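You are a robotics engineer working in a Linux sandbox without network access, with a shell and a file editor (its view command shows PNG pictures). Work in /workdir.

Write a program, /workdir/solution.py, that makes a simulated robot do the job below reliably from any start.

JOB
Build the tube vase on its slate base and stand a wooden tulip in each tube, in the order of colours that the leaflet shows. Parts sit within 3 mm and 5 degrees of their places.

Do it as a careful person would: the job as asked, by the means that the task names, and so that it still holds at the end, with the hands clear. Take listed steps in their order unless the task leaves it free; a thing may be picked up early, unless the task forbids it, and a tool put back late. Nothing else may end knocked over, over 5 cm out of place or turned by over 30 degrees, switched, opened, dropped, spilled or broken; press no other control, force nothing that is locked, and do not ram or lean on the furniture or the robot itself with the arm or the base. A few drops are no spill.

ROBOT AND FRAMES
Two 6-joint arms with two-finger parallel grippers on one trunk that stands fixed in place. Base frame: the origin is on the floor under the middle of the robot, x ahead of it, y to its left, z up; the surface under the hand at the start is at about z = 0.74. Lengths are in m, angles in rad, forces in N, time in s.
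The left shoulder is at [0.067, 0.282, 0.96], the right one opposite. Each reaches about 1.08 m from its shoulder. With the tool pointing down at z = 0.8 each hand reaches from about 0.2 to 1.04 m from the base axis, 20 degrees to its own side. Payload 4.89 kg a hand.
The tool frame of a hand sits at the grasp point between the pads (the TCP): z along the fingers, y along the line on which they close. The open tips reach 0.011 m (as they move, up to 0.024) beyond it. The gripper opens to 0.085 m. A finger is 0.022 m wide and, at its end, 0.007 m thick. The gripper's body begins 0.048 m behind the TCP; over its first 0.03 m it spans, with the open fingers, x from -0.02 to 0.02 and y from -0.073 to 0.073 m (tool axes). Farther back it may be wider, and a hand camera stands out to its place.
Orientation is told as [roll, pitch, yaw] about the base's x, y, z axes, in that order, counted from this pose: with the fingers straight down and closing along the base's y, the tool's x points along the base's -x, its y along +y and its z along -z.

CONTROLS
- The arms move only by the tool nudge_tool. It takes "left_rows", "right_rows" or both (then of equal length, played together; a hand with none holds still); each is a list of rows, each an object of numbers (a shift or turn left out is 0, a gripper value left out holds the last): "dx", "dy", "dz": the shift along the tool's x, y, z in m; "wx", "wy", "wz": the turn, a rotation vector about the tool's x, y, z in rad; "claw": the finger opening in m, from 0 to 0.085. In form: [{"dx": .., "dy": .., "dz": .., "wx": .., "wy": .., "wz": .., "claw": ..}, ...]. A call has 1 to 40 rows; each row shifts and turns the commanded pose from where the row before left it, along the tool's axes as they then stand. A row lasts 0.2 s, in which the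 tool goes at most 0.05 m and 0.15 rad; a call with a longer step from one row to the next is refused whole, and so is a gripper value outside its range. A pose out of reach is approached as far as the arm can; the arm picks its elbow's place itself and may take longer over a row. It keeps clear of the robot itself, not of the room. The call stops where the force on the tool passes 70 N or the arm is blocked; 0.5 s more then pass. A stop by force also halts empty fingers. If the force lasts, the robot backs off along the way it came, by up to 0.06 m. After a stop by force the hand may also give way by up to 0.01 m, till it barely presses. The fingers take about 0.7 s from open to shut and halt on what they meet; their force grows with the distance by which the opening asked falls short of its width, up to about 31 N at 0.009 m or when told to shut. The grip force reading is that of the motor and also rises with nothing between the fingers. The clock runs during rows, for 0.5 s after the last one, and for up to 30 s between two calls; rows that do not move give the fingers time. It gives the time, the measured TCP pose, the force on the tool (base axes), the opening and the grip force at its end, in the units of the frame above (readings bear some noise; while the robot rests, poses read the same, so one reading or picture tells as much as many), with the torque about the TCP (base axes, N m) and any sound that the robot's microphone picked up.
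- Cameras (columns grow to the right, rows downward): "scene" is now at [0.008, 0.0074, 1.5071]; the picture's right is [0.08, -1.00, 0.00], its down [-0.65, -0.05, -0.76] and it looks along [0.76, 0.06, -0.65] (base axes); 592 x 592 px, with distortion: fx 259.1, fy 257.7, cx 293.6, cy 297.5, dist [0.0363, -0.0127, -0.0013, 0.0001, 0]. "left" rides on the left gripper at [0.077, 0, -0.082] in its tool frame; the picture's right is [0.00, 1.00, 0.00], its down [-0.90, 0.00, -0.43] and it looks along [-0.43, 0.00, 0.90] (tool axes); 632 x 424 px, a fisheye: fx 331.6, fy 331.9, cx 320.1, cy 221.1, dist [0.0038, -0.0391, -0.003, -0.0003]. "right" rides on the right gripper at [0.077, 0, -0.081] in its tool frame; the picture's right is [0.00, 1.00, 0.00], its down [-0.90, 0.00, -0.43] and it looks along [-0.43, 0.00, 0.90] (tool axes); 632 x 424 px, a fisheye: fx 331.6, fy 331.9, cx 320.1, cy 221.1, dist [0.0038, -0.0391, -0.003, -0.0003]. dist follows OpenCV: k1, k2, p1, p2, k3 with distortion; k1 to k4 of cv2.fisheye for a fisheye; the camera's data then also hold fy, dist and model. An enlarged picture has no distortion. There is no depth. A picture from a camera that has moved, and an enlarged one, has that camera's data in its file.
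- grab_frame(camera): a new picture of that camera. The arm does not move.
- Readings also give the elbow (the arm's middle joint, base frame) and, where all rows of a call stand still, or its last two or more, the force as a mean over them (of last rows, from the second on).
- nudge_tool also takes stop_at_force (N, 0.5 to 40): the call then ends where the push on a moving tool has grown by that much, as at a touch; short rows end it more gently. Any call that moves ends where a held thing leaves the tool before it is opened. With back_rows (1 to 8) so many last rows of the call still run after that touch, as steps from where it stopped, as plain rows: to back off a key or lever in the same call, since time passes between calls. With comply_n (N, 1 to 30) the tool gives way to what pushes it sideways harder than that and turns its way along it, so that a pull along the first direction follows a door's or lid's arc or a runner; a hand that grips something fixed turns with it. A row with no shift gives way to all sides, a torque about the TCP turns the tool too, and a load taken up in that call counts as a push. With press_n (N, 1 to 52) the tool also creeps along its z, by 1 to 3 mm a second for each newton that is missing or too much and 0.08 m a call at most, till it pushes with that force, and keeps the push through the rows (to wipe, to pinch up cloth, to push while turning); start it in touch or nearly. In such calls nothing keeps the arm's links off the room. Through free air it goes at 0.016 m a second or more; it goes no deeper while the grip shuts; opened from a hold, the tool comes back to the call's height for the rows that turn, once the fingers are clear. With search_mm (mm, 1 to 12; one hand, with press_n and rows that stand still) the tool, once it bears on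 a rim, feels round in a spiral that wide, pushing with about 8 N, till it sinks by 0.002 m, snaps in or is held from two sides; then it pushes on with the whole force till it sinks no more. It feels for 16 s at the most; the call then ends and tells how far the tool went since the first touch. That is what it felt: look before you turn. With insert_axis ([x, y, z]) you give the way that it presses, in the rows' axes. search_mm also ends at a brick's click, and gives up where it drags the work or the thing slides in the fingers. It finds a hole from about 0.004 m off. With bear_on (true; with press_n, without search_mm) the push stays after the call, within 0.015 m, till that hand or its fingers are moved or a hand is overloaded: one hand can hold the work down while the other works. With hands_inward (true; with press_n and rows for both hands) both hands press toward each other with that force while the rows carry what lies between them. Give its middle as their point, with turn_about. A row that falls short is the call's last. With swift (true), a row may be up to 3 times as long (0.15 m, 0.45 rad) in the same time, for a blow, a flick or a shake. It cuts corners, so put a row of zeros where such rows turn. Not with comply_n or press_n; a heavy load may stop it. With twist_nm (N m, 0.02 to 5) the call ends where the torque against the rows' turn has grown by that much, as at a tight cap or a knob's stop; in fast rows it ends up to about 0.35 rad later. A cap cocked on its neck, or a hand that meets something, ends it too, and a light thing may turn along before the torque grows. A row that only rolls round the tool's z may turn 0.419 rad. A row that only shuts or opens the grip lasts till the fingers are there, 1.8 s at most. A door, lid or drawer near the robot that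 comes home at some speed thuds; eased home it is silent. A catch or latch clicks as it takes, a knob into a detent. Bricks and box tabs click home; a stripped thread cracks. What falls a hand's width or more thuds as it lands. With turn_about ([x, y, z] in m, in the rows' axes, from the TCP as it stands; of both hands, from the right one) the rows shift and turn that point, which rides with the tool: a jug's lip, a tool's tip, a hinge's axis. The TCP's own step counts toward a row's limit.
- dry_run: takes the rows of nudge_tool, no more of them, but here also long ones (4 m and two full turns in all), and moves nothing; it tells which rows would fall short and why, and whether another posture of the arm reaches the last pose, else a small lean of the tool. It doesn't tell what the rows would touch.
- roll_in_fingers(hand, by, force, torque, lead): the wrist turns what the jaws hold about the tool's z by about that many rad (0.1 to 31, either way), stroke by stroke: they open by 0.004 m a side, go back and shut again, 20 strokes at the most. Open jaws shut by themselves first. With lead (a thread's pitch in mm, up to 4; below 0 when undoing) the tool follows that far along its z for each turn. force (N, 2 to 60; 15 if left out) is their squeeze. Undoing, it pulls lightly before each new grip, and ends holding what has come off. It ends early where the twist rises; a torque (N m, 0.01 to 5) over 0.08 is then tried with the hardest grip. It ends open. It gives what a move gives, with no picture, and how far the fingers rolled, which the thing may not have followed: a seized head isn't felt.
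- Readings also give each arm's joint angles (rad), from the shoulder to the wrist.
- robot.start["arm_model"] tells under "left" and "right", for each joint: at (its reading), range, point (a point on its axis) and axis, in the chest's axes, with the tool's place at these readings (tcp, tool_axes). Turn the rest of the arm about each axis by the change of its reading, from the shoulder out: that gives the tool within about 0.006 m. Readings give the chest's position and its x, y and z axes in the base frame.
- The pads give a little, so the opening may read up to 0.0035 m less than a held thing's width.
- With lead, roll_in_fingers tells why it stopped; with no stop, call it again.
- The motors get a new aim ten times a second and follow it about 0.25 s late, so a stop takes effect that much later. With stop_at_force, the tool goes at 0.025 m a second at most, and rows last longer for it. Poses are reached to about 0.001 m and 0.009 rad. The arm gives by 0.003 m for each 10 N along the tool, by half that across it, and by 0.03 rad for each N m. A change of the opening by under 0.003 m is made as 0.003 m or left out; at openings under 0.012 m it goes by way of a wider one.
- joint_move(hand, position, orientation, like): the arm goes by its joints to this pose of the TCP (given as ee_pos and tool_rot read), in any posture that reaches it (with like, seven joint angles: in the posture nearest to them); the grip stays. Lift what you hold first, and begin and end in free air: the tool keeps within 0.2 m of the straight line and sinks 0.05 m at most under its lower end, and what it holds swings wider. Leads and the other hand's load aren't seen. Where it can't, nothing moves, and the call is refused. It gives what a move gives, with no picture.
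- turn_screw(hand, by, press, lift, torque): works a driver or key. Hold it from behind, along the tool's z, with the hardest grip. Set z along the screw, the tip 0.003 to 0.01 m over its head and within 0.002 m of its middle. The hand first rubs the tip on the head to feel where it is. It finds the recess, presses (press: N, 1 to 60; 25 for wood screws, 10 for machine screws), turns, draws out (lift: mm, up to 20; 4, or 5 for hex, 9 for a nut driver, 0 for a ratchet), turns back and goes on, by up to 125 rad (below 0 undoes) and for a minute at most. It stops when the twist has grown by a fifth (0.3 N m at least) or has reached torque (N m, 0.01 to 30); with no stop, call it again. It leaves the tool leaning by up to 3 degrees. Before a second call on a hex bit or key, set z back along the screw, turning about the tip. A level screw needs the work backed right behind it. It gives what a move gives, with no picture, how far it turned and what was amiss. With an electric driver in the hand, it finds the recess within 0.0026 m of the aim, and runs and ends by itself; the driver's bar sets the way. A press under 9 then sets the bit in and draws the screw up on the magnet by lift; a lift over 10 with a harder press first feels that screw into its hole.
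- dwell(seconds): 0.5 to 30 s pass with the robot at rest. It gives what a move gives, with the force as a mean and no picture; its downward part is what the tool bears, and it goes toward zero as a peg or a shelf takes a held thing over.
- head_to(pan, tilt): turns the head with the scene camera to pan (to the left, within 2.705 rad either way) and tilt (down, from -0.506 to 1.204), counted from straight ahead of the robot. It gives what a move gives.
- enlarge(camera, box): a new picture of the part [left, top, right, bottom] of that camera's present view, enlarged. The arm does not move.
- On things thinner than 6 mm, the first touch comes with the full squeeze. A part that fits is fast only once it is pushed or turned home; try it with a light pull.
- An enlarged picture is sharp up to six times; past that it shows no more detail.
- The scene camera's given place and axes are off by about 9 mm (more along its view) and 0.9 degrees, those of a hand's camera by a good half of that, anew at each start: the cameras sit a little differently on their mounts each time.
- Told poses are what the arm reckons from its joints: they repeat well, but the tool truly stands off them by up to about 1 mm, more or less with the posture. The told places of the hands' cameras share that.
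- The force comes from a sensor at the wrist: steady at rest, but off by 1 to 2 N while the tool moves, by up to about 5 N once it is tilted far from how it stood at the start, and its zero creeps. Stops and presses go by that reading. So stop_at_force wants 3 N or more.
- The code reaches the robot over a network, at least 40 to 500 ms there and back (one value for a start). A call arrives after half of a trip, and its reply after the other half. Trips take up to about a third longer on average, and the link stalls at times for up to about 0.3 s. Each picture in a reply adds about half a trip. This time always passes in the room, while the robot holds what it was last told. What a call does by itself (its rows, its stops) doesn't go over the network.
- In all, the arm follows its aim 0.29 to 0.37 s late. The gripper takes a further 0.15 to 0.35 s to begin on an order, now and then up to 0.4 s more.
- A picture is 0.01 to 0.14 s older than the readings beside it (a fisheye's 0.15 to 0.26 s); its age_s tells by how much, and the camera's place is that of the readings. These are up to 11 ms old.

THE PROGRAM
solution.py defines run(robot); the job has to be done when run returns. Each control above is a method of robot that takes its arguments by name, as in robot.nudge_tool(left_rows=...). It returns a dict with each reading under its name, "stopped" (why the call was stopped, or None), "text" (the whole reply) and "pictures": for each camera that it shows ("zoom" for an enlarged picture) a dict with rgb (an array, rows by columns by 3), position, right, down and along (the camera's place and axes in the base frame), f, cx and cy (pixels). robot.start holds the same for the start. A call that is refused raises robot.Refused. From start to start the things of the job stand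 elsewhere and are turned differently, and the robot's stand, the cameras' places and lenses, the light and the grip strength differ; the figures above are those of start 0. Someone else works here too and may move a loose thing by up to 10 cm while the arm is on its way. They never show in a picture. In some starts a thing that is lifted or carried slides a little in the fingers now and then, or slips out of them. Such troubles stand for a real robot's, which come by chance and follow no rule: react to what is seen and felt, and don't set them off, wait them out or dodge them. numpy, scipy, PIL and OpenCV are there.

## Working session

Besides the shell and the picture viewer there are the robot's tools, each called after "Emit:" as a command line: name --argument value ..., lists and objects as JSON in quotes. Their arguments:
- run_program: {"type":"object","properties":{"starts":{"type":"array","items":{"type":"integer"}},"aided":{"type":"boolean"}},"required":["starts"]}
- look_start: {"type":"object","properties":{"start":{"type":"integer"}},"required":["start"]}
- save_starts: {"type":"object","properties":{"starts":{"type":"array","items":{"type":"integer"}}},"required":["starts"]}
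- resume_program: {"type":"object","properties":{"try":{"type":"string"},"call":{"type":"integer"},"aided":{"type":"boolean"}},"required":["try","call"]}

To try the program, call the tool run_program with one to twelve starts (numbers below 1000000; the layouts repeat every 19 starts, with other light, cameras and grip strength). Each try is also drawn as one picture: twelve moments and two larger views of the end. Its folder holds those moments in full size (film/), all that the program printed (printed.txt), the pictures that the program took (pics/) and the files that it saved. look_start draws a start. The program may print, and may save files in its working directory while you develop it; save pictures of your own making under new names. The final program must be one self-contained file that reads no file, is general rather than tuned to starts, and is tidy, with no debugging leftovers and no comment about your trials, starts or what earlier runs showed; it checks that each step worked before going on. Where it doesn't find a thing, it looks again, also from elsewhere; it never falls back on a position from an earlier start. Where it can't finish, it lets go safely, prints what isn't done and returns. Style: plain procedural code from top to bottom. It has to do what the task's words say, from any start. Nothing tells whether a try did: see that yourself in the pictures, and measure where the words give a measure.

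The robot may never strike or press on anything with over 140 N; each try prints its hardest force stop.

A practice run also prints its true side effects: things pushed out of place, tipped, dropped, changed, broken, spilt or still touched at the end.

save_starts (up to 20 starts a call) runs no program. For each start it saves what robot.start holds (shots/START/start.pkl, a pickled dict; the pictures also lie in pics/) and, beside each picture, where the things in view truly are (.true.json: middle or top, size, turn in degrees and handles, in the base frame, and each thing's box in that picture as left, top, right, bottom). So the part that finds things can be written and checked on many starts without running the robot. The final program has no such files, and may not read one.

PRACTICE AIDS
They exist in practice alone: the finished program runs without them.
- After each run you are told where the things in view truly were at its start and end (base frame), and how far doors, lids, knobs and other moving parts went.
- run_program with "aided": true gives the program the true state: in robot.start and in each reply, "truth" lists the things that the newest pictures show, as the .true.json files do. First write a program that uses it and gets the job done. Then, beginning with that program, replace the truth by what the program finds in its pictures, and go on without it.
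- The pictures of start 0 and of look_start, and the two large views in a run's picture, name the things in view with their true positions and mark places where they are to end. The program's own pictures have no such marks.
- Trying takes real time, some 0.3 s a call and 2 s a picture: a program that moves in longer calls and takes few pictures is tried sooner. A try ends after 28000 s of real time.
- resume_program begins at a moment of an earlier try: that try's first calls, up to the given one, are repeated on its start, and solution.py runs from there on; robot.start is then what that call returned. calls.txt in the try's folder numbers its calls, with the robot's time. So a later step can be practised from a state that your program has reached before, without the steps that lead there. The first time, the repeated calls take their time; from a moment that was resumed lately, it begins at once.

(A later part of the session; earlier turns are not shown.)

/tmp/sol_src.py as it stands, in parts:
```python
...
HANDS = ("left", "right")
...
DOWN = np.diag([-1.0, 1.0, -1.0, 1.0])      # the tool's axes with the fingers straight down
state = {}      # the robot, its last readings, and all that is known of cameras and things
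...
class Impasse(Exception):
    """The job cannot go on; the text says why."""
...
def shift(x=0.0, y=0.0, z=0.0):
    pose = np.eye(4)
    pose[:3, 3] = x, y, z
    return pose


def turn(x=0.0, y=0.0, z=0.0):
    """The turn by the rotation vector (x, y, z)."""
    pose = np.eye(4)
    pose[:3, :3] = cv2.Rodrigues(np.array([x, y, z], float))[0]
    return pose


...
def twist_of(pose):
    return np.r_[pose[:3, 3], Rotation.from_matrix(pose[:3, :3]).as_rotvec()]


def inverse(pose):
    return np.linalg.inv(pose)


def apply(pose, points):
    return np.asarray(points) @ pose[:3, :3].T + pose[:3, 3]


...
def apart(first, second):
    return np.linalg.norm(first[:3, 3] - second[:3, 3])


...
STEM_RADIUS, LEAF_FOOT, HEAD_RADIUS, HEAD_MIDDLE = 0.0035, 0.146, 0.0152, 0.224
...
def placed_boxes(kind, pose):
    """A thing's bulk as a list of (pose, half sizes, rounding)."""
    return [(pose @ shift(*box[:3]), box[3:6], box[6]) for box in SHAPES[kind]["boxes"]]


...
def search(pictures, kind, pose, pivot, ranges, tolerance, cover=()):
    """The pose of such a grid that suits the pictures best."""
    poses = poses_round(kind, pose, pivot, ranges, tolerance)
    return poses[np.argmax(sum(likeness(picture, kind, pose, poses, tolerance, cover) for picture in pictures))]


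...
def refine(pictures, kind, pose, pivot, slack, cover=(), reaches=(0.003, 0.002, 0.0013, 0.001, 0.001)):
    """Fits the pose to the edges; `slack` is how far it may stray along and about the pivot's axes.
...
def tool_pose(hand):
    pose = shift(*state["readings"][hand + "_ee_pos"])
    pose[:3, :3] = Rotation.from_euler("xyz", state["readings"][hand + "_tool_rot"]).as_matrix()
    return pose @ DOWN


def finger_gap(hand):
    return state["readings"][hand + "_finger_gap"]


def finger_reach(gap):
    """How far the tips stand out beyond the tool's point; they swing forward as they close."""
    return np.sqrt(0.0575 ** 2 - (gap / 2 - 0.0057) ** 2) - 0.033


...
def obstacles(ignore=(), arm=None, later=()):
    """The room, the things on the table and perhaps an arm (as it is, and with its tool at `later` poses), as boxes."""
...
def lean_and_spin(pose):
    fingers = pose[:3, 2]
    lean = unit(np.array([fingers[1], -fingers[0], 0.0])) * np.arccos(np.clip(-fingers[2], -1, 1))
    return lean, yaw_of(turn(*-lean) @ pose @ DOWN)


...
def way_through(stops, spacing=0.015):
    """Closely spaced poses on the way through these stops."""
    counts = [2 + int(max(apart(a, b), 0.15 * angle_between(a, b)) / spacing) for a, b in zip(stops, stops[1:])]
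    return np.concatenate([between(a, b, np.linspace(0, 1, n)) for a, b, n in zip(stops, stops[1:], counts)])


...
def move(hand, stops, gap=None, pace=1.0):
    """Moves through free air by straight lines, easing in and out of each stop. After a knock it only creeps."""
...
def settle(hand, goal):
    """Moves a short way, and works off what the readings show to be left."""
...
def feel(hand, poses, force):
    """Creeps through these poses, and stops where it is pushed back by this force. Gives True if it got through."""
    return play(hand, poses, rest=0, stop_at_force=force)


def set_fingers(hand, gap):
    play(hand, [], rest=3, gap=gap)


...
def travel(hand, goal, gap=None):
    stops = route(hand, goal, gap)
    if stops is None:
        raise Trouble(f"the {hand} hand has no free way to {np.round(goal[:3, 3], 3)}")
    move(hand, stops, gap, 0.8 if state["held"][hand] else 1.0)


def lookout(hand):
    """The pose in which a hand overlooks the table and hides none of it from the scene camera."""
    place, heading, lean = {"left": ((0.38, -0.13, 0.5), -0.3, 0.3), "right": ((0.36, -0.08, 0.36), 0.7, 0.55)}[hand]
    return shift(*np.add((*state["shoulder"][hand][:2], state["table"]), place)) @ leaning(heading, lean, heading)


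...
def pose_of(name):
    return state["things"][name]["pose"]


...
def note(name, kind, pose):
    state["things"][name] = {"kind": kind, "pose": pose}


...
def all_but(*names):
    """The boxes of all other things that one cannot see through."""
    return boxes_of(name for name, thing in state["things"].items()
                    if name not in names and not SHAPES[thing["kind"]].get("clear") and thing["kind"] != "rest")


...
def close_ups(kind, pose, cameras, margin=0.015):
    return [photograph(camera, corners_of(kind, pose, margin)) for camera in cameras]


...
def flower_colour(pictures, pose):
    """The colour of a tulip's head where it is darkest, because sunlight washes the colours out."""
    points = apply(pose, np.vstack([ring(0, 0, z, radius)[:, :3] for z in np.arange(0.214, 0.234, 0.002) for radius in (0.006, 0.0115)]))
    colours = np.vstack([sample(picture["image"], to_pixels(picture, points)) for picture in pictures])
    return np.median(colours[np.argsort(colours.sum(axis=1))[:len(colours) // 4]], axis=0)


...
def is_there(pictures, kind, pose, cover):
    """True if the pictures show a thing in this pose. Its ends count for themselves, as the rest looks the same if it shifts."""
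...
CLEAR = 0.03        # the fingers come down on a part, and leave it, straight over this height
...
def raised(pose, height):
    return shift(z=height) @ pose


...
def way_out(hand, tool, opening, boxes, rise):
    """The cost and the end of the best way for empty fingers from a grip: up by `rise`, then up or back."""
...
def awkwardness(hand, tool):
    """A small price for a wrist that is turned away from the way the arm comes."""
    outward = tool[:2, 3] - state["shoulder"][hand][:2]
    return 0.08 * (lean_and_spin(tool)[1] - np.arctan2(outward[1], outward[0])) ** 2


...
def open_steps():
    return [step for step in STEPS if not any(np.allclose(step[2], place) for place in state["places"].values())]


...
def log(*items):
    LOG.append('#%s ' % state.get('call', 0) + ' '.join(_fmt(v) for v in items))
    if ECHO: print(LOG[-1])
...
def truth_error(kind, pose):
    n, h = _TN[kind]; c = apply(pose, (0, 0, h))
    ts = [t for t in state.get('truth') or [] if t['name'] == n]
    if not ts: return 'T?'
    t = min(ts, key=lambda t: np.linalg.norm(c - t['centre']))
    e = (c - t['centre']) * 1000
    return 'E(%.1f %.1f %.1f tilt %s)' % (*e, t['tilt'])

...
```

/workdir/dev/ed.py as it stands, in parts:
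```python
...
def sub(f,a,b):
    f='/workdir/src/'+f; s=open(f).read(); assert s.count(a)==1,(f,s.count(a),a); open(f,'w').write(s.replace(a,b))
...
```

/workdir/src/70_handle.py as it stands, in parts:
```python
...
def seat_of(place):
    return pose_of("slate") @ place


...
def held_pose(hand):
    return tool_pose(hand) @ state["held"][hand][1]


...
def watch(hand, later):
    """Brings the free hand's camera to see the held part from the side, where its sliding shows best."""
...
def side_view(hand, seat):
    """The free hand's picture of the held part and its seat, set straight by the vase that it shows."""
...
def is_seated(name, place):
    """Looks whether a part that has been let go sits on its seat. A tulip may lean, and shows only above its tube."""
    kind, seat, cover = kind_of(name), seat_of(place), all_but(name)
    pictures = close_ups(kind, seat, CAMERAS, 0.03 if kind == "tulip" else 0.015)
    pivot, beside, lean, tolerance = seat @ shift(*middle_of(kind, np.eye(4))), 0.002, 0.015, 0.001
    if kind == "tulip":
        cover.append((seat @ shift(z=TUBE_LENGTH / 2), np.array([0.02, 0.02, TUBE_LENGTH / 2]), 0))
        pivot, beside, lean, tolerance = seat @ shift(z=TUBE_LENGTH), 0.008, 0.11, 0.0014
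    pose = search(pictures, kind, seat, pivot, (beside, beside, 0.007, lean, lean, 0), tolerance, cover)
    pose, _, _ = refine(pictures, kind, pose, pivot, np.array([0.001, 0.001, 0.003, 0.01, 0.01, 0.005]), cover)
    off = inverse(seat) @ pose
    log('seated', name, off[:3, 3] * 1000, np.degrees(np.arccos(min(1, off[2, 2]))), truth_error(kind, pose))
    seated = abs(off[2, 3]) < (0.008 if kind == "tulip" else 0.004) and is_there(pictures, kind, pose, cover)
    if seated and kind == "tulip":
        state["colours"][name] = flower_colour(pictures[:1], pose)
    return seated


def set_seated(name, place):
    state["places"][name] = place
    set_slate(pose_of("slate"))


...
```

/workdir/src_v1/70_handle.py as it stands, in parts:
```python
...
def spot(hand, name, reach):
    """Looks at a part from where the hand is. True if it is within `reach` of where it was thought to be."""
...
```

```bash
cd /workdir; cp -r src src_v6; cat > src/75_upright.py <<'E'
# ---------------------------------------------------------------------------------------------
# Standing a tulip upright: let go by its stem it leans on the rim, but set down by its head it stands free
# ---------------------------------------------------------------------------------------------

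HEAD_OPENING = 2 * HEAD_RADIUS + 0.013      # how far the fingers open round a tulip's head
SHOWN = 0.06                                # how far a tulip is drawn out of its tube to see how it hangs


def head_offset(pose, seat):
    """How far a tulip's head is beside the axis of its tube."""
    return np.hypot(*apply(inverse(seat) @ pose, (0, 0, HEAD_MIDDLE))[:2])


def best_head_grip(name, pose, seat):
    """The hand and the grip, in the tulip's frame, that hold it by the widest part of its head with the most room."""
    boxes, options = obstacles([name]), [(np.inf, None, None)]
    for hand, lean, spin in itertools.product(HANDS, (0.5, 0.7, 0.9, 1.1), np.arange(-1.5, 1.6, 0.25)):
        held_at = turn(z=spin) @ shift(z=HEAD_MIDDLE) @ turn(y=-lean) @ DOWN @ shift(z=0.012 - finger_reach(2 * HEAD_RADIUS))
        cost = 0.5 * abs(lean - 0.7) + awkwardness(hand, seat @ held_at) + 0.3 * (apart(lookout(hand), state["aim"][hand]) < 0.01)
        cost += sum(way_out(hand, part @ held_at, HEAD_OPENING, boxes, SHOWN)[0] for part in (pose, seat))
        options.append((cost, hand, held_at))
    log('head grip', [(o[0], o[1], o[1] and lean_and_spin(seat @ o[2])) for o in [min(options, key=lambda option: option[0])]])
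    return min(options, key=lambda option: option[0])[1:]


def take_by_head(name, hand, held_at):
    """Shuts the fingers on a standing tulip's head."""
    tool = pose_of(name) @ held_at
    travel(hand, way_out(hand, tool, HEAD_OPENING, obstacles([name]), CLEAR)[1], HEAD_OPENING)
    spot([hand], name, 0.005)
    tool = shift(*apply(pose_of(name), (0, 0, HEAD_MIDDLE)) - apply(tool @ inverse(held_at), (0, 0, HEAD_MIDDLE))) @ tool
    settle(hand, raised(tool, CLEAR))
    feel(hand, way_through([raised(tool, CLEAR), tool], 0.005), 6)
    set_fingers(hand, 0.0)
    log('head gap', finger_gap(hand), state["readings"][hand + "_grip_force"], state["readings"][hand + "_wrist_force"], (tool_pose(hand) - tool)[:3, 3] * 1000)


def measure_hang(hand, seat):
    """Looks from two sides how the tulip hangs from the fingers that hold its head."""
    name, hold = state["held"][hand]
    tool = tool_pose(hand)
    guess, cover = tool @ hold, all_but(name) + placed_boxes("tube", seat)
    pictures = close_ups("tulip", guess, [hand], 0.02) + [side_view(hand, seat)]
    pivot = guess @ shift(z=HEAD_MIDDLE)
    pose = search(pictures, "tulip", guess, pivot, (0.004, 0.004, 0.002, 0.06, 0.06, 0), 0.001, cover)
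    pose, share, _ = refine(pictures, "tulip", pose, pivot, np.array([0.003, 0.003, 0.002, 0.03, 0.03, 0.0]), cover)
    log('hang', twist_of(inverse(pivot) @ pose @ inverse(guess) @ pivot) * 1000, share, (inverse(seat) @ pose)[:3, 2:].T * 1000, truth_error("tulip", pose))
    if is_there(pictures, "tulip", pose, cover):
        state["held"][hand] = (name, inverse(tool) @ pose)


def stand_upright(name, pose):
    """Draws a leaning tulip a little way out by its head, and sets it down plumb in the middle of its tube."""
    place = state["places"][name]
    seat = seat_of(place)
    hand, held_at = best_head_grip(name, pose, seat)
    if hand is None:
        return
    note(name, "tulip", pose)
    take_by_head(name, hand, held_at)
    height = apply(tool_pose(hand) @ inverse(held_at), (0, 0, HEAD_MIDDLE))[2]
    del state["places"][name]
    note(name, "tulip", None)
    state["held"][hand] = (name, inverse(held_at))
    move(hand, [raised(state["aim"][hand], 0.015), raised(seat, SHOWN) @ held_at], pace=0.3)
    watch(hand, [seat @ held_at, way_out(hand, seat @ held_at, HEAD_OPENING, obstacles(), CLEAR)[1]])
    for _ in range(2):
        measure_hang(hand, seat)
        settle(hand, raised(seat, SHOWN) @ inverse(state["held"][hand][1]))
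    last = seat @ inverse(state["held"][hand][1])
    last = raised(last, height + 0.0008 - apply(last @ inverse(held_at), (0, 0, HEAD_MIDDLE))[2])
    log('height', (last - seat @ inverse(state["held"][hand][1]))[2, 3] * 1000)
    settle(hand, raised(last, 0.006))
    feel(hand, way_through([raised(last, 0.006), last], 0.001), 4)
    log('set', (tool_pose(hand) - last)[:3, 3] * 1000, (inverse(seat) @ held_pose(hand))[:3, 2:].T * 1000, state["readings"][hand + "_wrist_force"], bool(state["readings"]["stopped"]))
    set_fingers(hand, HEAD_OPENING)
    state["held"][hand] = None
    move(hand, [raised(state["aim"][hand], CLEAR), way_out(hand, state["aim"][hand], HEAD_OPENING, obstacles(), CLEAR)[1]], pace=0.4)
    set_seated(name, place)


E
cat > /tmp/e.py <<'E'
from ed import *
sub('70_handle.py','''        state["colours"][name] = flower_colour(pictures[:1], pose)
    return seated
''','''        state["colours"][name] = flower_colour(pictures[:1], pose)
    state["last seen"][name] = pose
    return seated
''')
E
cd dev; PYTHONPATH=. python /tmp/e.py; cat > x7.py <<'E'

_assemble = assemble
def assemble(hand, place):
    name = state["held"][hand][0]
    _assemble(hand, place)
    for k in range(2):
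        stand_upright(name, state["last seen"][name])
        is_seated(name, place)
        log('RESULT', apply(inverse(seat_of(place)) @ state["last seen"][name], (0, 0, HEAD_MIDDLE)) * 1000)
    if len(open_steps()) <= 3:
        raise Impasse("test over")
E
cd ..; sh dev/resume.sh 040_start143 421 dev/x7.py
```

```text
(no output)
```

Emit:
resume_program --try "040_start143" --call 421 --aided true

```text
start 143: the program ran to its end; ended at 1027 s after 212 calls; force stops 0; side effects: none; picture: runs/041_start143/film.png
truly, at the start (base frame, m): slate base middle [0.793, 0.011, 0.752], turned -96.0 degrees; oak upright middle [0.733, -0.255, 0.822], turned -90.0 degrees; oak upright middle [0.733, -0.335, 0.822], turned -90.0 degrees; wide rail middle [0.601, -0.044, 0.746], turned -86.0 degrees; narrow rail middle [0.692, 0.007, 0.746], turned -91.0 degrees; glass tube middle [0.908, -0.362, 0.809], turned 52.0 degrees; wooden tulip middle [0.747, 0.322, 0.77], turned -88.0 degrees; glass tube middle [0.892, -0.064, 0.809], turned 2.0 degrees; wooden tulip middle [0.75, 0.222, 0.77], turned -88.0 degrees; glass tube middle [0.885, -0.277, 0.809], turned -21.0 degrees; wooden tulip middle [0.743, 0.422, 0.77], turned -88.0 degrees; glass tube middle [0.922, -0.153, 0.809], turned 84.0 degrees; wooden tulip middle [0.749, 0.272, 0.77], turned -88.0 degrees; glass tube middle [0.561, -0.258, 0.809], turned -95.0 degrees; wooden tulip middle [0.745, 0.372, 0.77], turned -88.0 degrees; tulip rest middle [0.744, 0.323, 0.756], turned -88.0 degrees
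truly, at the end (base frame, m): slate base middle [0.793, 0.011, 0.752], turned -96.0 degrees; oak upright middle [0.78, -0.122, 0.814], turned -96.0 degrees; oak upright middle [0.807, 0.145, 0.814], turned -96.0 degrees; wide rail middle [0.794, 0.012, 0.806], turned -96.0 degrees; narrow rail middle [0.794, 0.012, 0.866], turned -96.0 degrees; glass tube middle [0.799, 0.06, 0.827], turned 107.0 degrees; wooden tulip middle [0.747, 0.322, 0.77], turned -88.0 degrees; glass tube middle [0.784, -0.084, 0.827], turned 42.0 degrees; wooden tulip middle [0.75, 0.222, 0.77], turned -88.0 degrees; glass tube middle [0.794, 0.011, 0.827], turned 20.0 degrees; wooden tulip middle [0.743, 0.422, 0.77], turned -88.0 degrees; glass tube middle [0.803, 0.108, 0.827], turned 138.0 degrees; wooden tulip middle [0.789, -0.032, 0.886], turned -96.0 degrees; glass tube middle [0.789, -0.036, 0.827], turned -117.0 degrees; wooden tulip middle [0.788, -0.082, 0.886], turned -82.0 degrees; tube block middle [0.765, -0.315, 0.756], turned -90.0 degrees
Stopped: test over.
Not done: the third tulip from the right, the fourth tulip from the right, the fifth tulip from the right.
```

```bash
cd /workdir; grep "seated\|head g\|hang\|height\|set \|RESULT\|TROUBLE\|#[0-9]* spot" runs/041_start143/log.txt | cut -c1-200 | head -50
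```

```text
#4 spot tulip 5 [-0.4329 0.5378 0.0044 -0 -0.0003 -7.437] E(-0.3 1.3 -0.0 tilt 90)
#9 spot tulip 5 [-0.5488 0.0873 0.0043 0 -0.0005 4.691] E(-0.9 1.5 -0.0 tilt 90)
#43 seated tulip 5 [1.232 -0.635 2.43] 2.422 E(-1.6 1.9 2.2 tilt 3)
#43 head grip ((7.029e-06 left ([-0.3939 -0.578 0] -0.5979)))
#45 spot tulip 5 [-4.5 3.596 0.0017 -0.004 0.002 2.234] E(-5.7 5.9 2.2 tilt 3)
#51 head gap 0.0327 25.5 [0 -0.3 0.3] [0.171 -0.3797 -0.5157]
#55 hang [5.032 -2.975 0.1785 6.83 -19.47 -0.0922] 0.5057 [[-17.43 -1.943 999.8] [8.877 -2.377 59.87]] E(1.6 1.4 1.7 tilt 0)
#61 hang [-0.4397 -0.1858 -0.6111 -0.809 -0.5148 -0.0349] 0.5321 [[1.626 1.407 1000] [-0.556 -1.074 60.21]] E(1.7 1.8 1.1 tilt 1)
#65 height 1.972
#70 set [0.4304 -0.6691 0.1498] [[1.254 0.7407 1000] [0.2235 -0.7583 2.114]] [0.1 -0.1 0] False
#75 seated tulip 5 [-0.3881 -1.474 1.921] 3.009 E(0.1 2.1 1.6 tilt 4)
#75 RESULT [11.07 1.149 225.6]
#75 head grip ((7.029e-06 left ([-0.3939 -0.578 0] -0.5979)))
#77 spot tulip 5 [-2.876 2.184 0.0025 0.0002 -0.0005 -10.42] E(-2.6 4.5 1.6 tilt 4)
#83 head gap 0.0324 24.6 [0.3 -0.4 -0.2] [-0.4172 0.7518 0.1555]
#86 hang [5.795 -3.508 0.4155 5.717 7.541 -0.1388] 0.5915 [[11.37 -8.096 999.9] [2.521 -1.042 60.32]] E(1.9 1.3 2.2 tilt 2)
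#92 hang [-0.0454 -0.0904 -0.4075 0.6557 0.739 -0.0317] 0.5613 [[-6.049 3.874 1000] [1.737 -0.9527 59.71]] E(1.1 2.1 1.6 tilt 1)
#96 height 2.647
#101 set [-0.2126 -0.3433 0.6546] [[0.8287 6.13 1000] [-0.3486 -1.748 3.34]] [0.3 -0.2 -0.2] False
#106 seated tulip 5 [-1.452 1.383 1.772] 2.81 E(0.4 2.8 1.5 tilt 4)
#106 RESULT [8.034 6.918 225.5]
#109 spot tulip 2 [-2.265 -0.5442 -0.0033 0 0.0013 -12.98] E(-1.4 1.3 -1.2 tilt 90)
#114 spot tulip 2 [0.8201 -0.1207 -0.0007 -0 0.0001 0.336] E(-0.6 1.2 -1.2 tilt 90)
#148 seated tulip 2 [1.034 -3.47 1.764] 3.43 E(-1.2 1.4 1.5 tilt 3)
#148 head grip ((0.07986 left ([-0.6823 -0.155 0] -1.347)))
#150 spot tulip 2 [1.338 1.616 0.0007 0.0024 -0.0058 22.6] E(0.3 2.8 1.5 tilt 3)
#156 head gap 0.0327 24.9 [-0.3 -1 0.6] [0.2671 -0.3341 0.5367]
#160 hang [1.292 -2.645 -0.6883 18.94 -8.555 0.0799] 0.6167 [[-12.7 -20.05 999.7] [4.604 1.565 59.82]] E(0.9 1.8 0.8 tilt 1)
#166 hang [-0.0116 0.6169 0.1922 -5.934 3.182 -0.0319] 0.6069 [[-1.152 10.91 999.9] [0.6267 -1.825 60.48]] E(1.4 1.5 1.5 tilt 1)
#170 height 2.241
#175 set [0.4045 -0.1175 -0.0828] [[1.098 4.28 1000] [0.105 -1.096 2.196]] [-0.2 -1.1 0.1] False
#180 seated tulip 2 [1.875 -5.579 1.857] 1.104 E(0.5 0.5 1.8 tilt 3)
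#180 RESULT [6.082 -6.54 225.8]
#180 head grip ((0.1675 left ([-0.6996 0.0187 0] -1.597)))
#182 spot tulip 2 [0.465 1.144 0.0027 0.0001 0.0002 10.61] E(1.1 1.6 1.8 tilt 3)
#188 head gap 0.0327 24.9 [-0.5 -0.9 0] [0.3518 0.7935 -0.1104]
#192 hang [0.5656 -3.946 -0.8537 29.56 22.67 0.0438] 0.7497 [[21.96 -26.34 999.4] [-4.293 2.703 59.56]] E(1.3 2.6 1.5 tilt 1)
#198 hang [0.2803 0.1569 0.1642 0.5085 -1.069 0.009] 0.6996 [[-7.949 -0.5312 1000] [1.946 0.7428 60.14]] E(1.0 2.6 1.1 tilt 1)
#202 height 1.935
#207 set [-0.8268 0.0985 0.5933] [[0.9792 -0.1276 1000] [-1.044 0.0507 2.524]] [-0.3 -1.5 -0.1] False
#212 seated tulip 2 [-0.3153 -3.591 2.546] 4.105 E(1.5 2.8 2.2 tilt 3)
#212 RESULT [4.058 11.84 226]
```

```bash
cd /workdir; ls; ls src src_v6 dev; wc -l src/*; ls runs | tail -20
```

```text
__pycache__
dev
mont.py
pics
runs
shots
solution.py
src
src_v1
src_v2
src_v3
src_v4
src_v5
src_v6
start0
v
dev:
base0.py
build.sh
c1.py
c2.py
c3.py
c4.py
c5.py
c6.py
cal1.py
chk.py
chk2.py
craft.py
d1.py
d2.py
d3.py
d4.py
e1.py
e2.py
ed.py
ef.py
f1.py
f10.py
f2.py
f3.py
f4.py
f5.py
f6.py
f7.py
f8.py
f9.py
fin.py
final_a.py
g1.py
g2.py
g3.py
g4.py
g5.py
g6.py
g7.py
g8.py
h1.py
h2.py
lg.sh
load.py
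log.py
m1.py
m2.py
m3.py
m4.py
m5.py
meas1.py
mk1.py
mk2.py
p.npy
p1.py
p2.py
p3.py
p4.py
r1.py
r2.py
rec.py
resume.sh
sheet.py
shots.py
show.py
show2.py
show3.py
strip.py
survey_only.sh
t1.py
t10.py
t11.py
t12.py
t2.py
t3.py
t4.py
t5.py
t6.py
t7.py
t8.py
t9.py
toppled.pkl
truthstate.py
v1.py
v2.py
why.py
x1.py
x2.py
x3.py
x4.py
x5.py
x6.py
x7.py
y1.py
y2.py
y3.py

src:
10_head.py
20_shapes.py
30_vision.py
40_motion.py
50_survey.py
55_finders.py
57_seek.py
58_stock.py
60_plan.py
70_handle.py
75_upright.py
80_run.py

src_v6:
10_head.py
20_shapes.py
30_vision.py
40_motion.py
50_survey.py
55_finders.py
57_seek.py
58_stock.py
60_plan.py
70_handle.py
80_run.py
    80 src/10_head.py
   105 src/20_shapes.py
   294 src/30_vision.py
   288 src/40_motion.py
   142 src/50_survey.py
   131 src/55_finders.py
   174 src/57_seek.py
   197 src/58_stock.py
   212 src/60_plan.py
   291 src/70_handle.py
    81 src/75_upright.py
   206 src/80_run.py
  2201 total
037_start132
037_start133
037_start134
037_start135
037_start136
037_start137
037_start138
038_start136
039_start136
040_start139
040_start140
040_start141
040_start142
040_start143
040_start144
040_start145
040_start146
040_start147
040_start148
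041_start143
```

```bash
cd /workdir; cat src/75_upright.py; cat dev/x7.py; cat src/80_run.py
```

```text
# ---------------------------------------------------------------------------------------------
# Standing a tulip upright: let go by its stem it leans on the rim, but set down by its head it stands free
# ---------------------------------------------------------------------------------------------

HEAD_OPENING = 2 * HEAD_RADIUS + 0.013      # how far the fingers open round a tulip's head
SHOWN = 0.06                                # how far a tulip is drawn out of its tube to see how it hangs


def head_offset(pose, seat):
    """How far a tulip's head is beside the axis of its tube."""
    return np.hypot(*apply(inverse(seat) @ pose, (0, 0, HEAD_MIDDLE))[:2])


def best_head_grip(name, pose, seat):
    """The hand and the grip, in the tulip's frame, that hold it by the widest part of its head with the most room."""
    boxes, options = obstacles([name]), [(np.inf, None, None)]
    for hand, lean, spin in itertools.product(HANDS, (0.5, 0.7, 0.9, 1.1), np.arange(-1.5, 1.6, 0.25)):
        held_at = turn(z=spin) @ shift(z=HEAD_MIDDLE) @ turn(y=-lean) @ DOWN @ shift(z=0.012 - finger_reach(2 * HEAD_RADIUS))
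        cost = 0.5 * abs(lean - 0.7) + awkwardness(hand, seat @ held_at) + 0.3 * (apart(lookout(hand), state["aim"][hand]) < 0.01)
        cost += sum(way_out(hand, part @ held_at, HEAD_OPENING, boxes, SHOWN)[0] for part in (pose, seat))
        options.append((cost, hand, held_at))
    log('head grip', [(o[0], o[1], o[1] and lean_and_spin(seat @ o[2])) for o in [min(options, key=lambda option: option[0])]])
    return min(options, key=lambda option: option[0])[1:]


def take_by_head(name, hand, held_at):
    """Shuts the fingers on a standing tulip's head."""
    tool = pose_of(name) @ held_at
    travel(hand, way_out(hand, tool, HEAD_OPENING, obstacles([name]), CLEAR)[1], HEAD_OPENING)
    spot([hand], name, 0.005)
    tool = shift(*apply(pose_of(name), (0, 0, HEAD_MIDDLE)) - apply(tool @ inverse(held_at), (0, 0, HEAD_MIDDLE))) @ tool
    settle(hand, raised(tool, CLEAR))
    feel(hand, way_through([raised(tool, CLEAR), tool], 0.005), 6)
    set_fingers(hand, 0.0)
    log('head gap', finger_gap(hand), state["readings"][hand + "_grip_force"], state["readings"][hand + "_wrist_force"], (tool_pose(hand) - tool)[:3, 3] * 1000)


def measure_hang(hand, seat):
    """Looks from two sides how the tulip hangs from the fingers that hold its head."""
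    name, hold = state["held"][hand]
    tool = tool_pose(hand)
    guess, cover = tool @ hold, all_but(name) + placed_boxes("tube", seat)
    pictures = close_ups("tulip", guess, [hand], 0.02) + [side_view(hand, seat)]
    pivot = guess @ shift(z=HEAD_MIDDLE)
    pose = search(pictures, "tulip", guess, pivot, (0.004, 0.004, 0.002, 0.06, 0.06, 0), 0.001, cover)
    pose, share, _ = refine(pictures, "tulip", pose, pivot, np.array([0.003, 0.003, 0.002, 0.03, 0.03, 0.0]), cover)
    log('hang', twist_of(inverse(pivot) @ pose @ inverse(guess) @ pivot) * 1000, share, (inverse(seat) @ pose)[:3, 2:].T * 1000, truth_error("tulip", pose))
    if is_there(pictures, "tulip", pose, cover):
        state["held"][hand] = (name, inverse(tool) @ pose)


def stand_upright(name, pose):
    """Draws a leaning tulip a little way out by its head, and sets it down plumb in the middle of its tube."""
    place = state["places"][name]
    seat = seat_of(place)
    hand, held_at = best_head_grip(name, pose, seat)
    if hand is None:
        return
    note(name, "tulip", pose)
    take_by_head(name, hand, held_at)
    height = apply(tool_pose(hand) @ inverse(held_at), (0, 0, HEAD_MIDDLE))[2]
    del state["places"][name]
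    note(name, "tulip", None)
    state["held"][hand] = (name, inverse(held_at))
    move(hand, [raised(state["aim"][hand], 0.015), raised(seat, SHOWN) @ held_at], pace=0.3)
    watch(hand, [seat @ held_at, way_out(hand, seat @ held_at, HEAD_OPENING, obstacles(), CLEAR)[1]])
    for _ in range(2):
        measure_hang(hand, seat)
        settle(hand, raised(seat, SHOWN) @ inverse(state["held"][hand][1]))
    last = seat @ inverse(state["held"][hand][1])
    last = raised(last, height + 0.0008 - apply(last @ inverse(held_at), (0, 0, HEAD_MIDDLE))[2])
    log('height', (last - seat @ inverse(state["held"][hand][1]))[2, 3] * 1000)
    settle(hand, raised(last, 0.006))
    feel(hand, way_through([raised(last, 0.006), last], 0.001), 4)
    log('set', (tool_pose(hand) - last)[:3, 3] * 1000, (inverse(seat) @ held_pose(hand))[:3, 2:].T * 1000, state["readings"][hand + "_wrist_force"], bool(state["readings"]["stopped"]))
    set_fingers(hand, HEAD_OPENING)
    state["held"][hand] = None
    move(hand, [raised(state["aim"][hand], CLEAR), way_out(hand, state["aim"][hand], HEAD_OPENING, obstacles(), CLEAR)[1]], pace=0.4)
    set_seated(name, place)



_assemble = assemble
def assemble(hand, place):
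    name = state["held"][hand][0]
    _assemble(hand, place)
    for k in range(2):
        stand_upright(name, state["last seen"][name])
        is_seated(name, place)
        log('RESULT', apply(inverse(seat_of(place)) @ state["last seen"][name], (0, 0, HEAD_MIDDLE)) * 1000)
    if len(open_steps()) <= 3:
        raise Impasse("test over")
# ---------------------------------------------------------------------------------------------
# The steps, and going on after one went wrong
# ---------------------------------------------------------------------------------------------

# The leaflet's steps: what they are called, the kind of part, and its place in the slate's frame.
ORDINALS = ("first", "second", "third", "fourth", "fifth")
STEPS = ([(f"the {side} upright", "upright", shift(0, SIDE[side] * SLOT, SLATE_HEIGHT)) for side in HANDS]
         + [("the wide rail", "wide rail", shift(z=SLATE_HEIGHT + LOWER_STEP)),
            ("the narrow rail", "narrow rail", shift(z=SLATE_HEIGHT + UPPER_STEP))]
         + [(f"the {ordinal} tube from the left", "tube", shift(0, y, SLATE_HEIGHT - SOCKET_DEPTH))
            for ordinal, y in zip(ORDINALS, HOLES)]
         + [(f"the {ordinal} tulip from the right", "tulip", shift(0, y, SLATE_HEIGHT - SOCKET_DEPTH + TUBE_FLOOR))
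            for ordinal, y in zip(ORDINALS, HOLES[::-1])])


def open_steps():
    return [step for step in STEPS if not any(np.allclose(step[2], place) for place in state["places"].values())]


def colour_gaps(name):
    """How unlike each of the leaflet's five colours a tulip is."""
    return np.array([np.linalg.norm(hue_of(dot) - hue_of(state["colours"][name])) for dot in state["wanted"]])


def hole_of(place):
    return np.abs(HOLES - place[1, 3]).argmin()


def share_out(names, places):
    """These tulips in the order in which their colours best match the leaflet's for these places."""
    unlike = [[colour_gaps(name)[hole_of(place)] ** 2 for name in names] for place in places]
    return [names[index] for index in linear_sum_assignment(unlike)[1]]


def parts_for(kind, place):
    """The loose parts that may go to a place."""
    names = [name for name in state["things"] if kind_of(name) == kind and name not in state["places"]]
    if kind != "tulip":
        return names
    places = [other for _, other_kind, other in open_steps() if other_kind == kind]
    return [name for name, other in zip(share_out(names, places), places) if hole_of(other) == hole_of(place)]


def check_colours():
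    """The loose tulips must have the colours that are still wanted; if they seem not to, they are all sought anew."""
    pairs = [(parts_for(kind, place)[0], place) for _, kind, place in open_steps() if kind == "tulip"]
    log('colours', [colour_gaps(name)[hole_of(place)] - colour_gaps(name).min() for name, place in pairs])
    if any(colour_gaps(name)[hole_of(place)] > colour_gaps(name).min() + 0.25 for name, place in pairs):
        for name, _ in pairs:
            lose(name, "tulip", pose_of(name))
        raise Trouble("the tulips' colours, as seen so far, are not those of the leaflet")


def plan_put_down(hand):
    """The stops on the way to a resting place from which the held part can be taken again, and the way down there.
    At worst, it goes straight down."""
    name, start = state["held"][hand][0], state["aim"][hand]
    kind, drop = kind_of(name), shift(z=state["table"] - corners_of(kind_of(name), held_pose(hand))[:, 2].min())
    seat = seat_of(next(place for _, other, place in open_steps() if other == kind))
    plans = [(2, [start], drop @ held_pose(hand), drop @ start, drop @ start, start)]
    for rest, touch, last, stand_off in ways_to_rest(hand):
        stops = next(filter(None, (route(hand, raised(touch, height)) for height in (CARRY, 0.08, 0.12, 0.18))), None)
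        if stops is not None:
            note(name, kind, rest)
            plans.append((best_plan([name], seat) is None, stops, rest, touch, last, stand_off))
            note(name, kind, None)
        if plans[-1][0] == 0:
            break
    log('put down', name, [(p[0], middle_of(kind, p[2]), p[2][:3, 2], lean_and_spin(p[3]), lean_and_spin(p[4])) for p in [min(plans, key=lambda plan: plan[0])]])
    return min(plans, key=lambda plan: plan[0])[1:]


def still_holds(hand):
    """True if the hand holds a part. One that has left the fingers is noted as lost."""
    if state["held"][hand]:
        name = state["held"][hand][0]
        set_fingers(hand, 0.0)
        if finger_gap(hand) < 0.003:
            lose(name, kind_of(name), held_pose(hand))
            state["held"][hand] = None
    return state["held"][hand] is not None


def put_down(hand):
    """Puts the held part down. The hand creeps all the way, since the part may hang otherwise than it seems to,
    and looks at it again if it meets something too early."""
    name = state["held"][hand][0]
    for attempt in range(4):
        if attempt and not still_holds(hand):
            raise Trouble(f"the {name} has slipped out of the fingers")
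        if attempt:
            lift_clear(hand)
            find_hold(hand)
        stops, rest, touch, last, stand_off = plan_put_down(hand)
        heights = (*np.arange(stops[-1][2, 3] - touch[2, 3], 0.007, -0.004), *np.arange(0.006, -0.003, -0.001))
        if feel(hand, way_through([state["aim"][hand], *stops], 0.005), 10):
            feel(hand, [raised(touch, height) for height in heights], 7)
        log('touch', (tool_pose(hand) - touch)[:3, 3] * 1000, state["readings"][hand + "_wrist_force"])
        if apart(tool_pose(hand), touch) < 0.012:
            if apart(touch, last) > 0.001:
                feel(hand, way_through([state["aim"][hand], last], 0.003), 7)
            break
    log('put', (tool_pose(hand) - last)[:3, 3] * 1000, state["readings"][hand + "_wrist_force"])
    set_fingers(hand, finger_gap(hand) + 2 * ROOM[kind_of(name)])
    state["held"][hand] = None
    note(name, kind_of(name), rest)
    move(hand, [raised(state["aim"][hand], CLEAR), state["aim"][hand] @ inverse(last) @ stand_off], pace=0.4)


def clear_hands():
    """Lets things come to rest, notes what has left the fingers, puts down what has not, and parks both hands."""
    state["readings"] = state["robot"].dwell(seconds=1.5)
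    for hand in HANDS:
        state["aim"][hand] = tool_pose(hand)
        if still_holds(hand) or finger_gap(hand) < 0.08:
            lift_clear(hand)
    for hand in sorted(HANDS, key=lambda hand: state["held"][hand] is not None):
        if state["held"][hand]:
            put_down(hand)
        park(hand)


def check_seats():
    """Looks at the seats that were filled last, down to a part that is there, and at the next for parts that slid in."""
    borne = None
    for name, place in reversed(list(state["places"].items())):
        if borne in (None, kind_of(name)):
            if is_seated(name, place):
                borne = kind_of(name)
            else:
                del state["places"][name]
                lose(name, kind_of(name), seat_of(place))
    set_slate(pose_of("slate"))
    for _, kind, place in open_steps():
        for name in [name for name in parts_for(kind, place) if pose_of(name) is None or apart(pose_of(name), seat_of(place)) < 0.02][:1]:
            if is_seated(name, place):
                set_seated(name, place)


def note_seated():
    """Counts the parts as seated that have been found down on a seat of theirs."""
    for _, kind, place in open_steps():
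        room = 0.008 if kind == "tulip" else 0.004
        for name in parts_for(kind, place):
            off = inverse(seat_of(place)) @ pose_of(name)
            if abs(off[2, 3]) < room and np.hypot(*off[:2, 3]) < 2 * room and off[2, 2] > 0.99:
                log('found seated', name)
                set_seated(name, place)


def add_part(kind, place):
    """Brings a part to its place, or first to where it can be taken better."""
    if kind == "tulip":
        check_colours()
    names = parts_for(kind, place)
    plan = best_plan(names, seat_of(place))
    if plan is not None:
        pick(*plan)
        return assemble(plan[1], place)
    plan = best_rescue(names)
    if plan is None:
        raise Trouble(f"no hand can take a {kind} where it lies")
    name, hand = plan[:2]
    pick(*plan)
    put_down(hand)
    park(hand)
    lose(name, kind, pose_of(name))
    find_lost()


def build():
    """Does the steps in their order. After trouble, and at the end, it looks how things stand."""
    unsure = False
    for _ in range(len(STEPS) + 16):
        try:
            if unsure or not open_steps():
                clear_hands()
                check_vase()
                check_seats()
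                take_stock()
                note_seated()
                unsure = False
                if not open_steps():
                    return
            snapshot()  # dev
            add_part(*open_steps()[0][1:])
        except (Trouble, state["robot"].Refused) as trouble:
            log('TROUBLE', str(trouble))
            print(f"Trouble: {trouble}.")
            unsure = True
    clear_hands()


def run(robot):
    try:
        if resumed(robot): set_slate(pose_of("slate")); return build()  # dev
        begin(robot)
        survey()
        build()
    except (Trouble, Impasse, robot.Refused) as trouble:
        print(f"Stopped: {trouble}.")
    undone = [title for title, _, _ in open_steps()]
    standing = [name for name in TULIPS if name in state["places"]]
    if not undone and share_out(standing, [state["places"][name] for name in standing]) != standing:
        undone.append("the order of the colours")
    print("Not done: " + ", ".join(undone) + "." if undone else "The vase is built and the tulips stand in the leaflet's order.")
```

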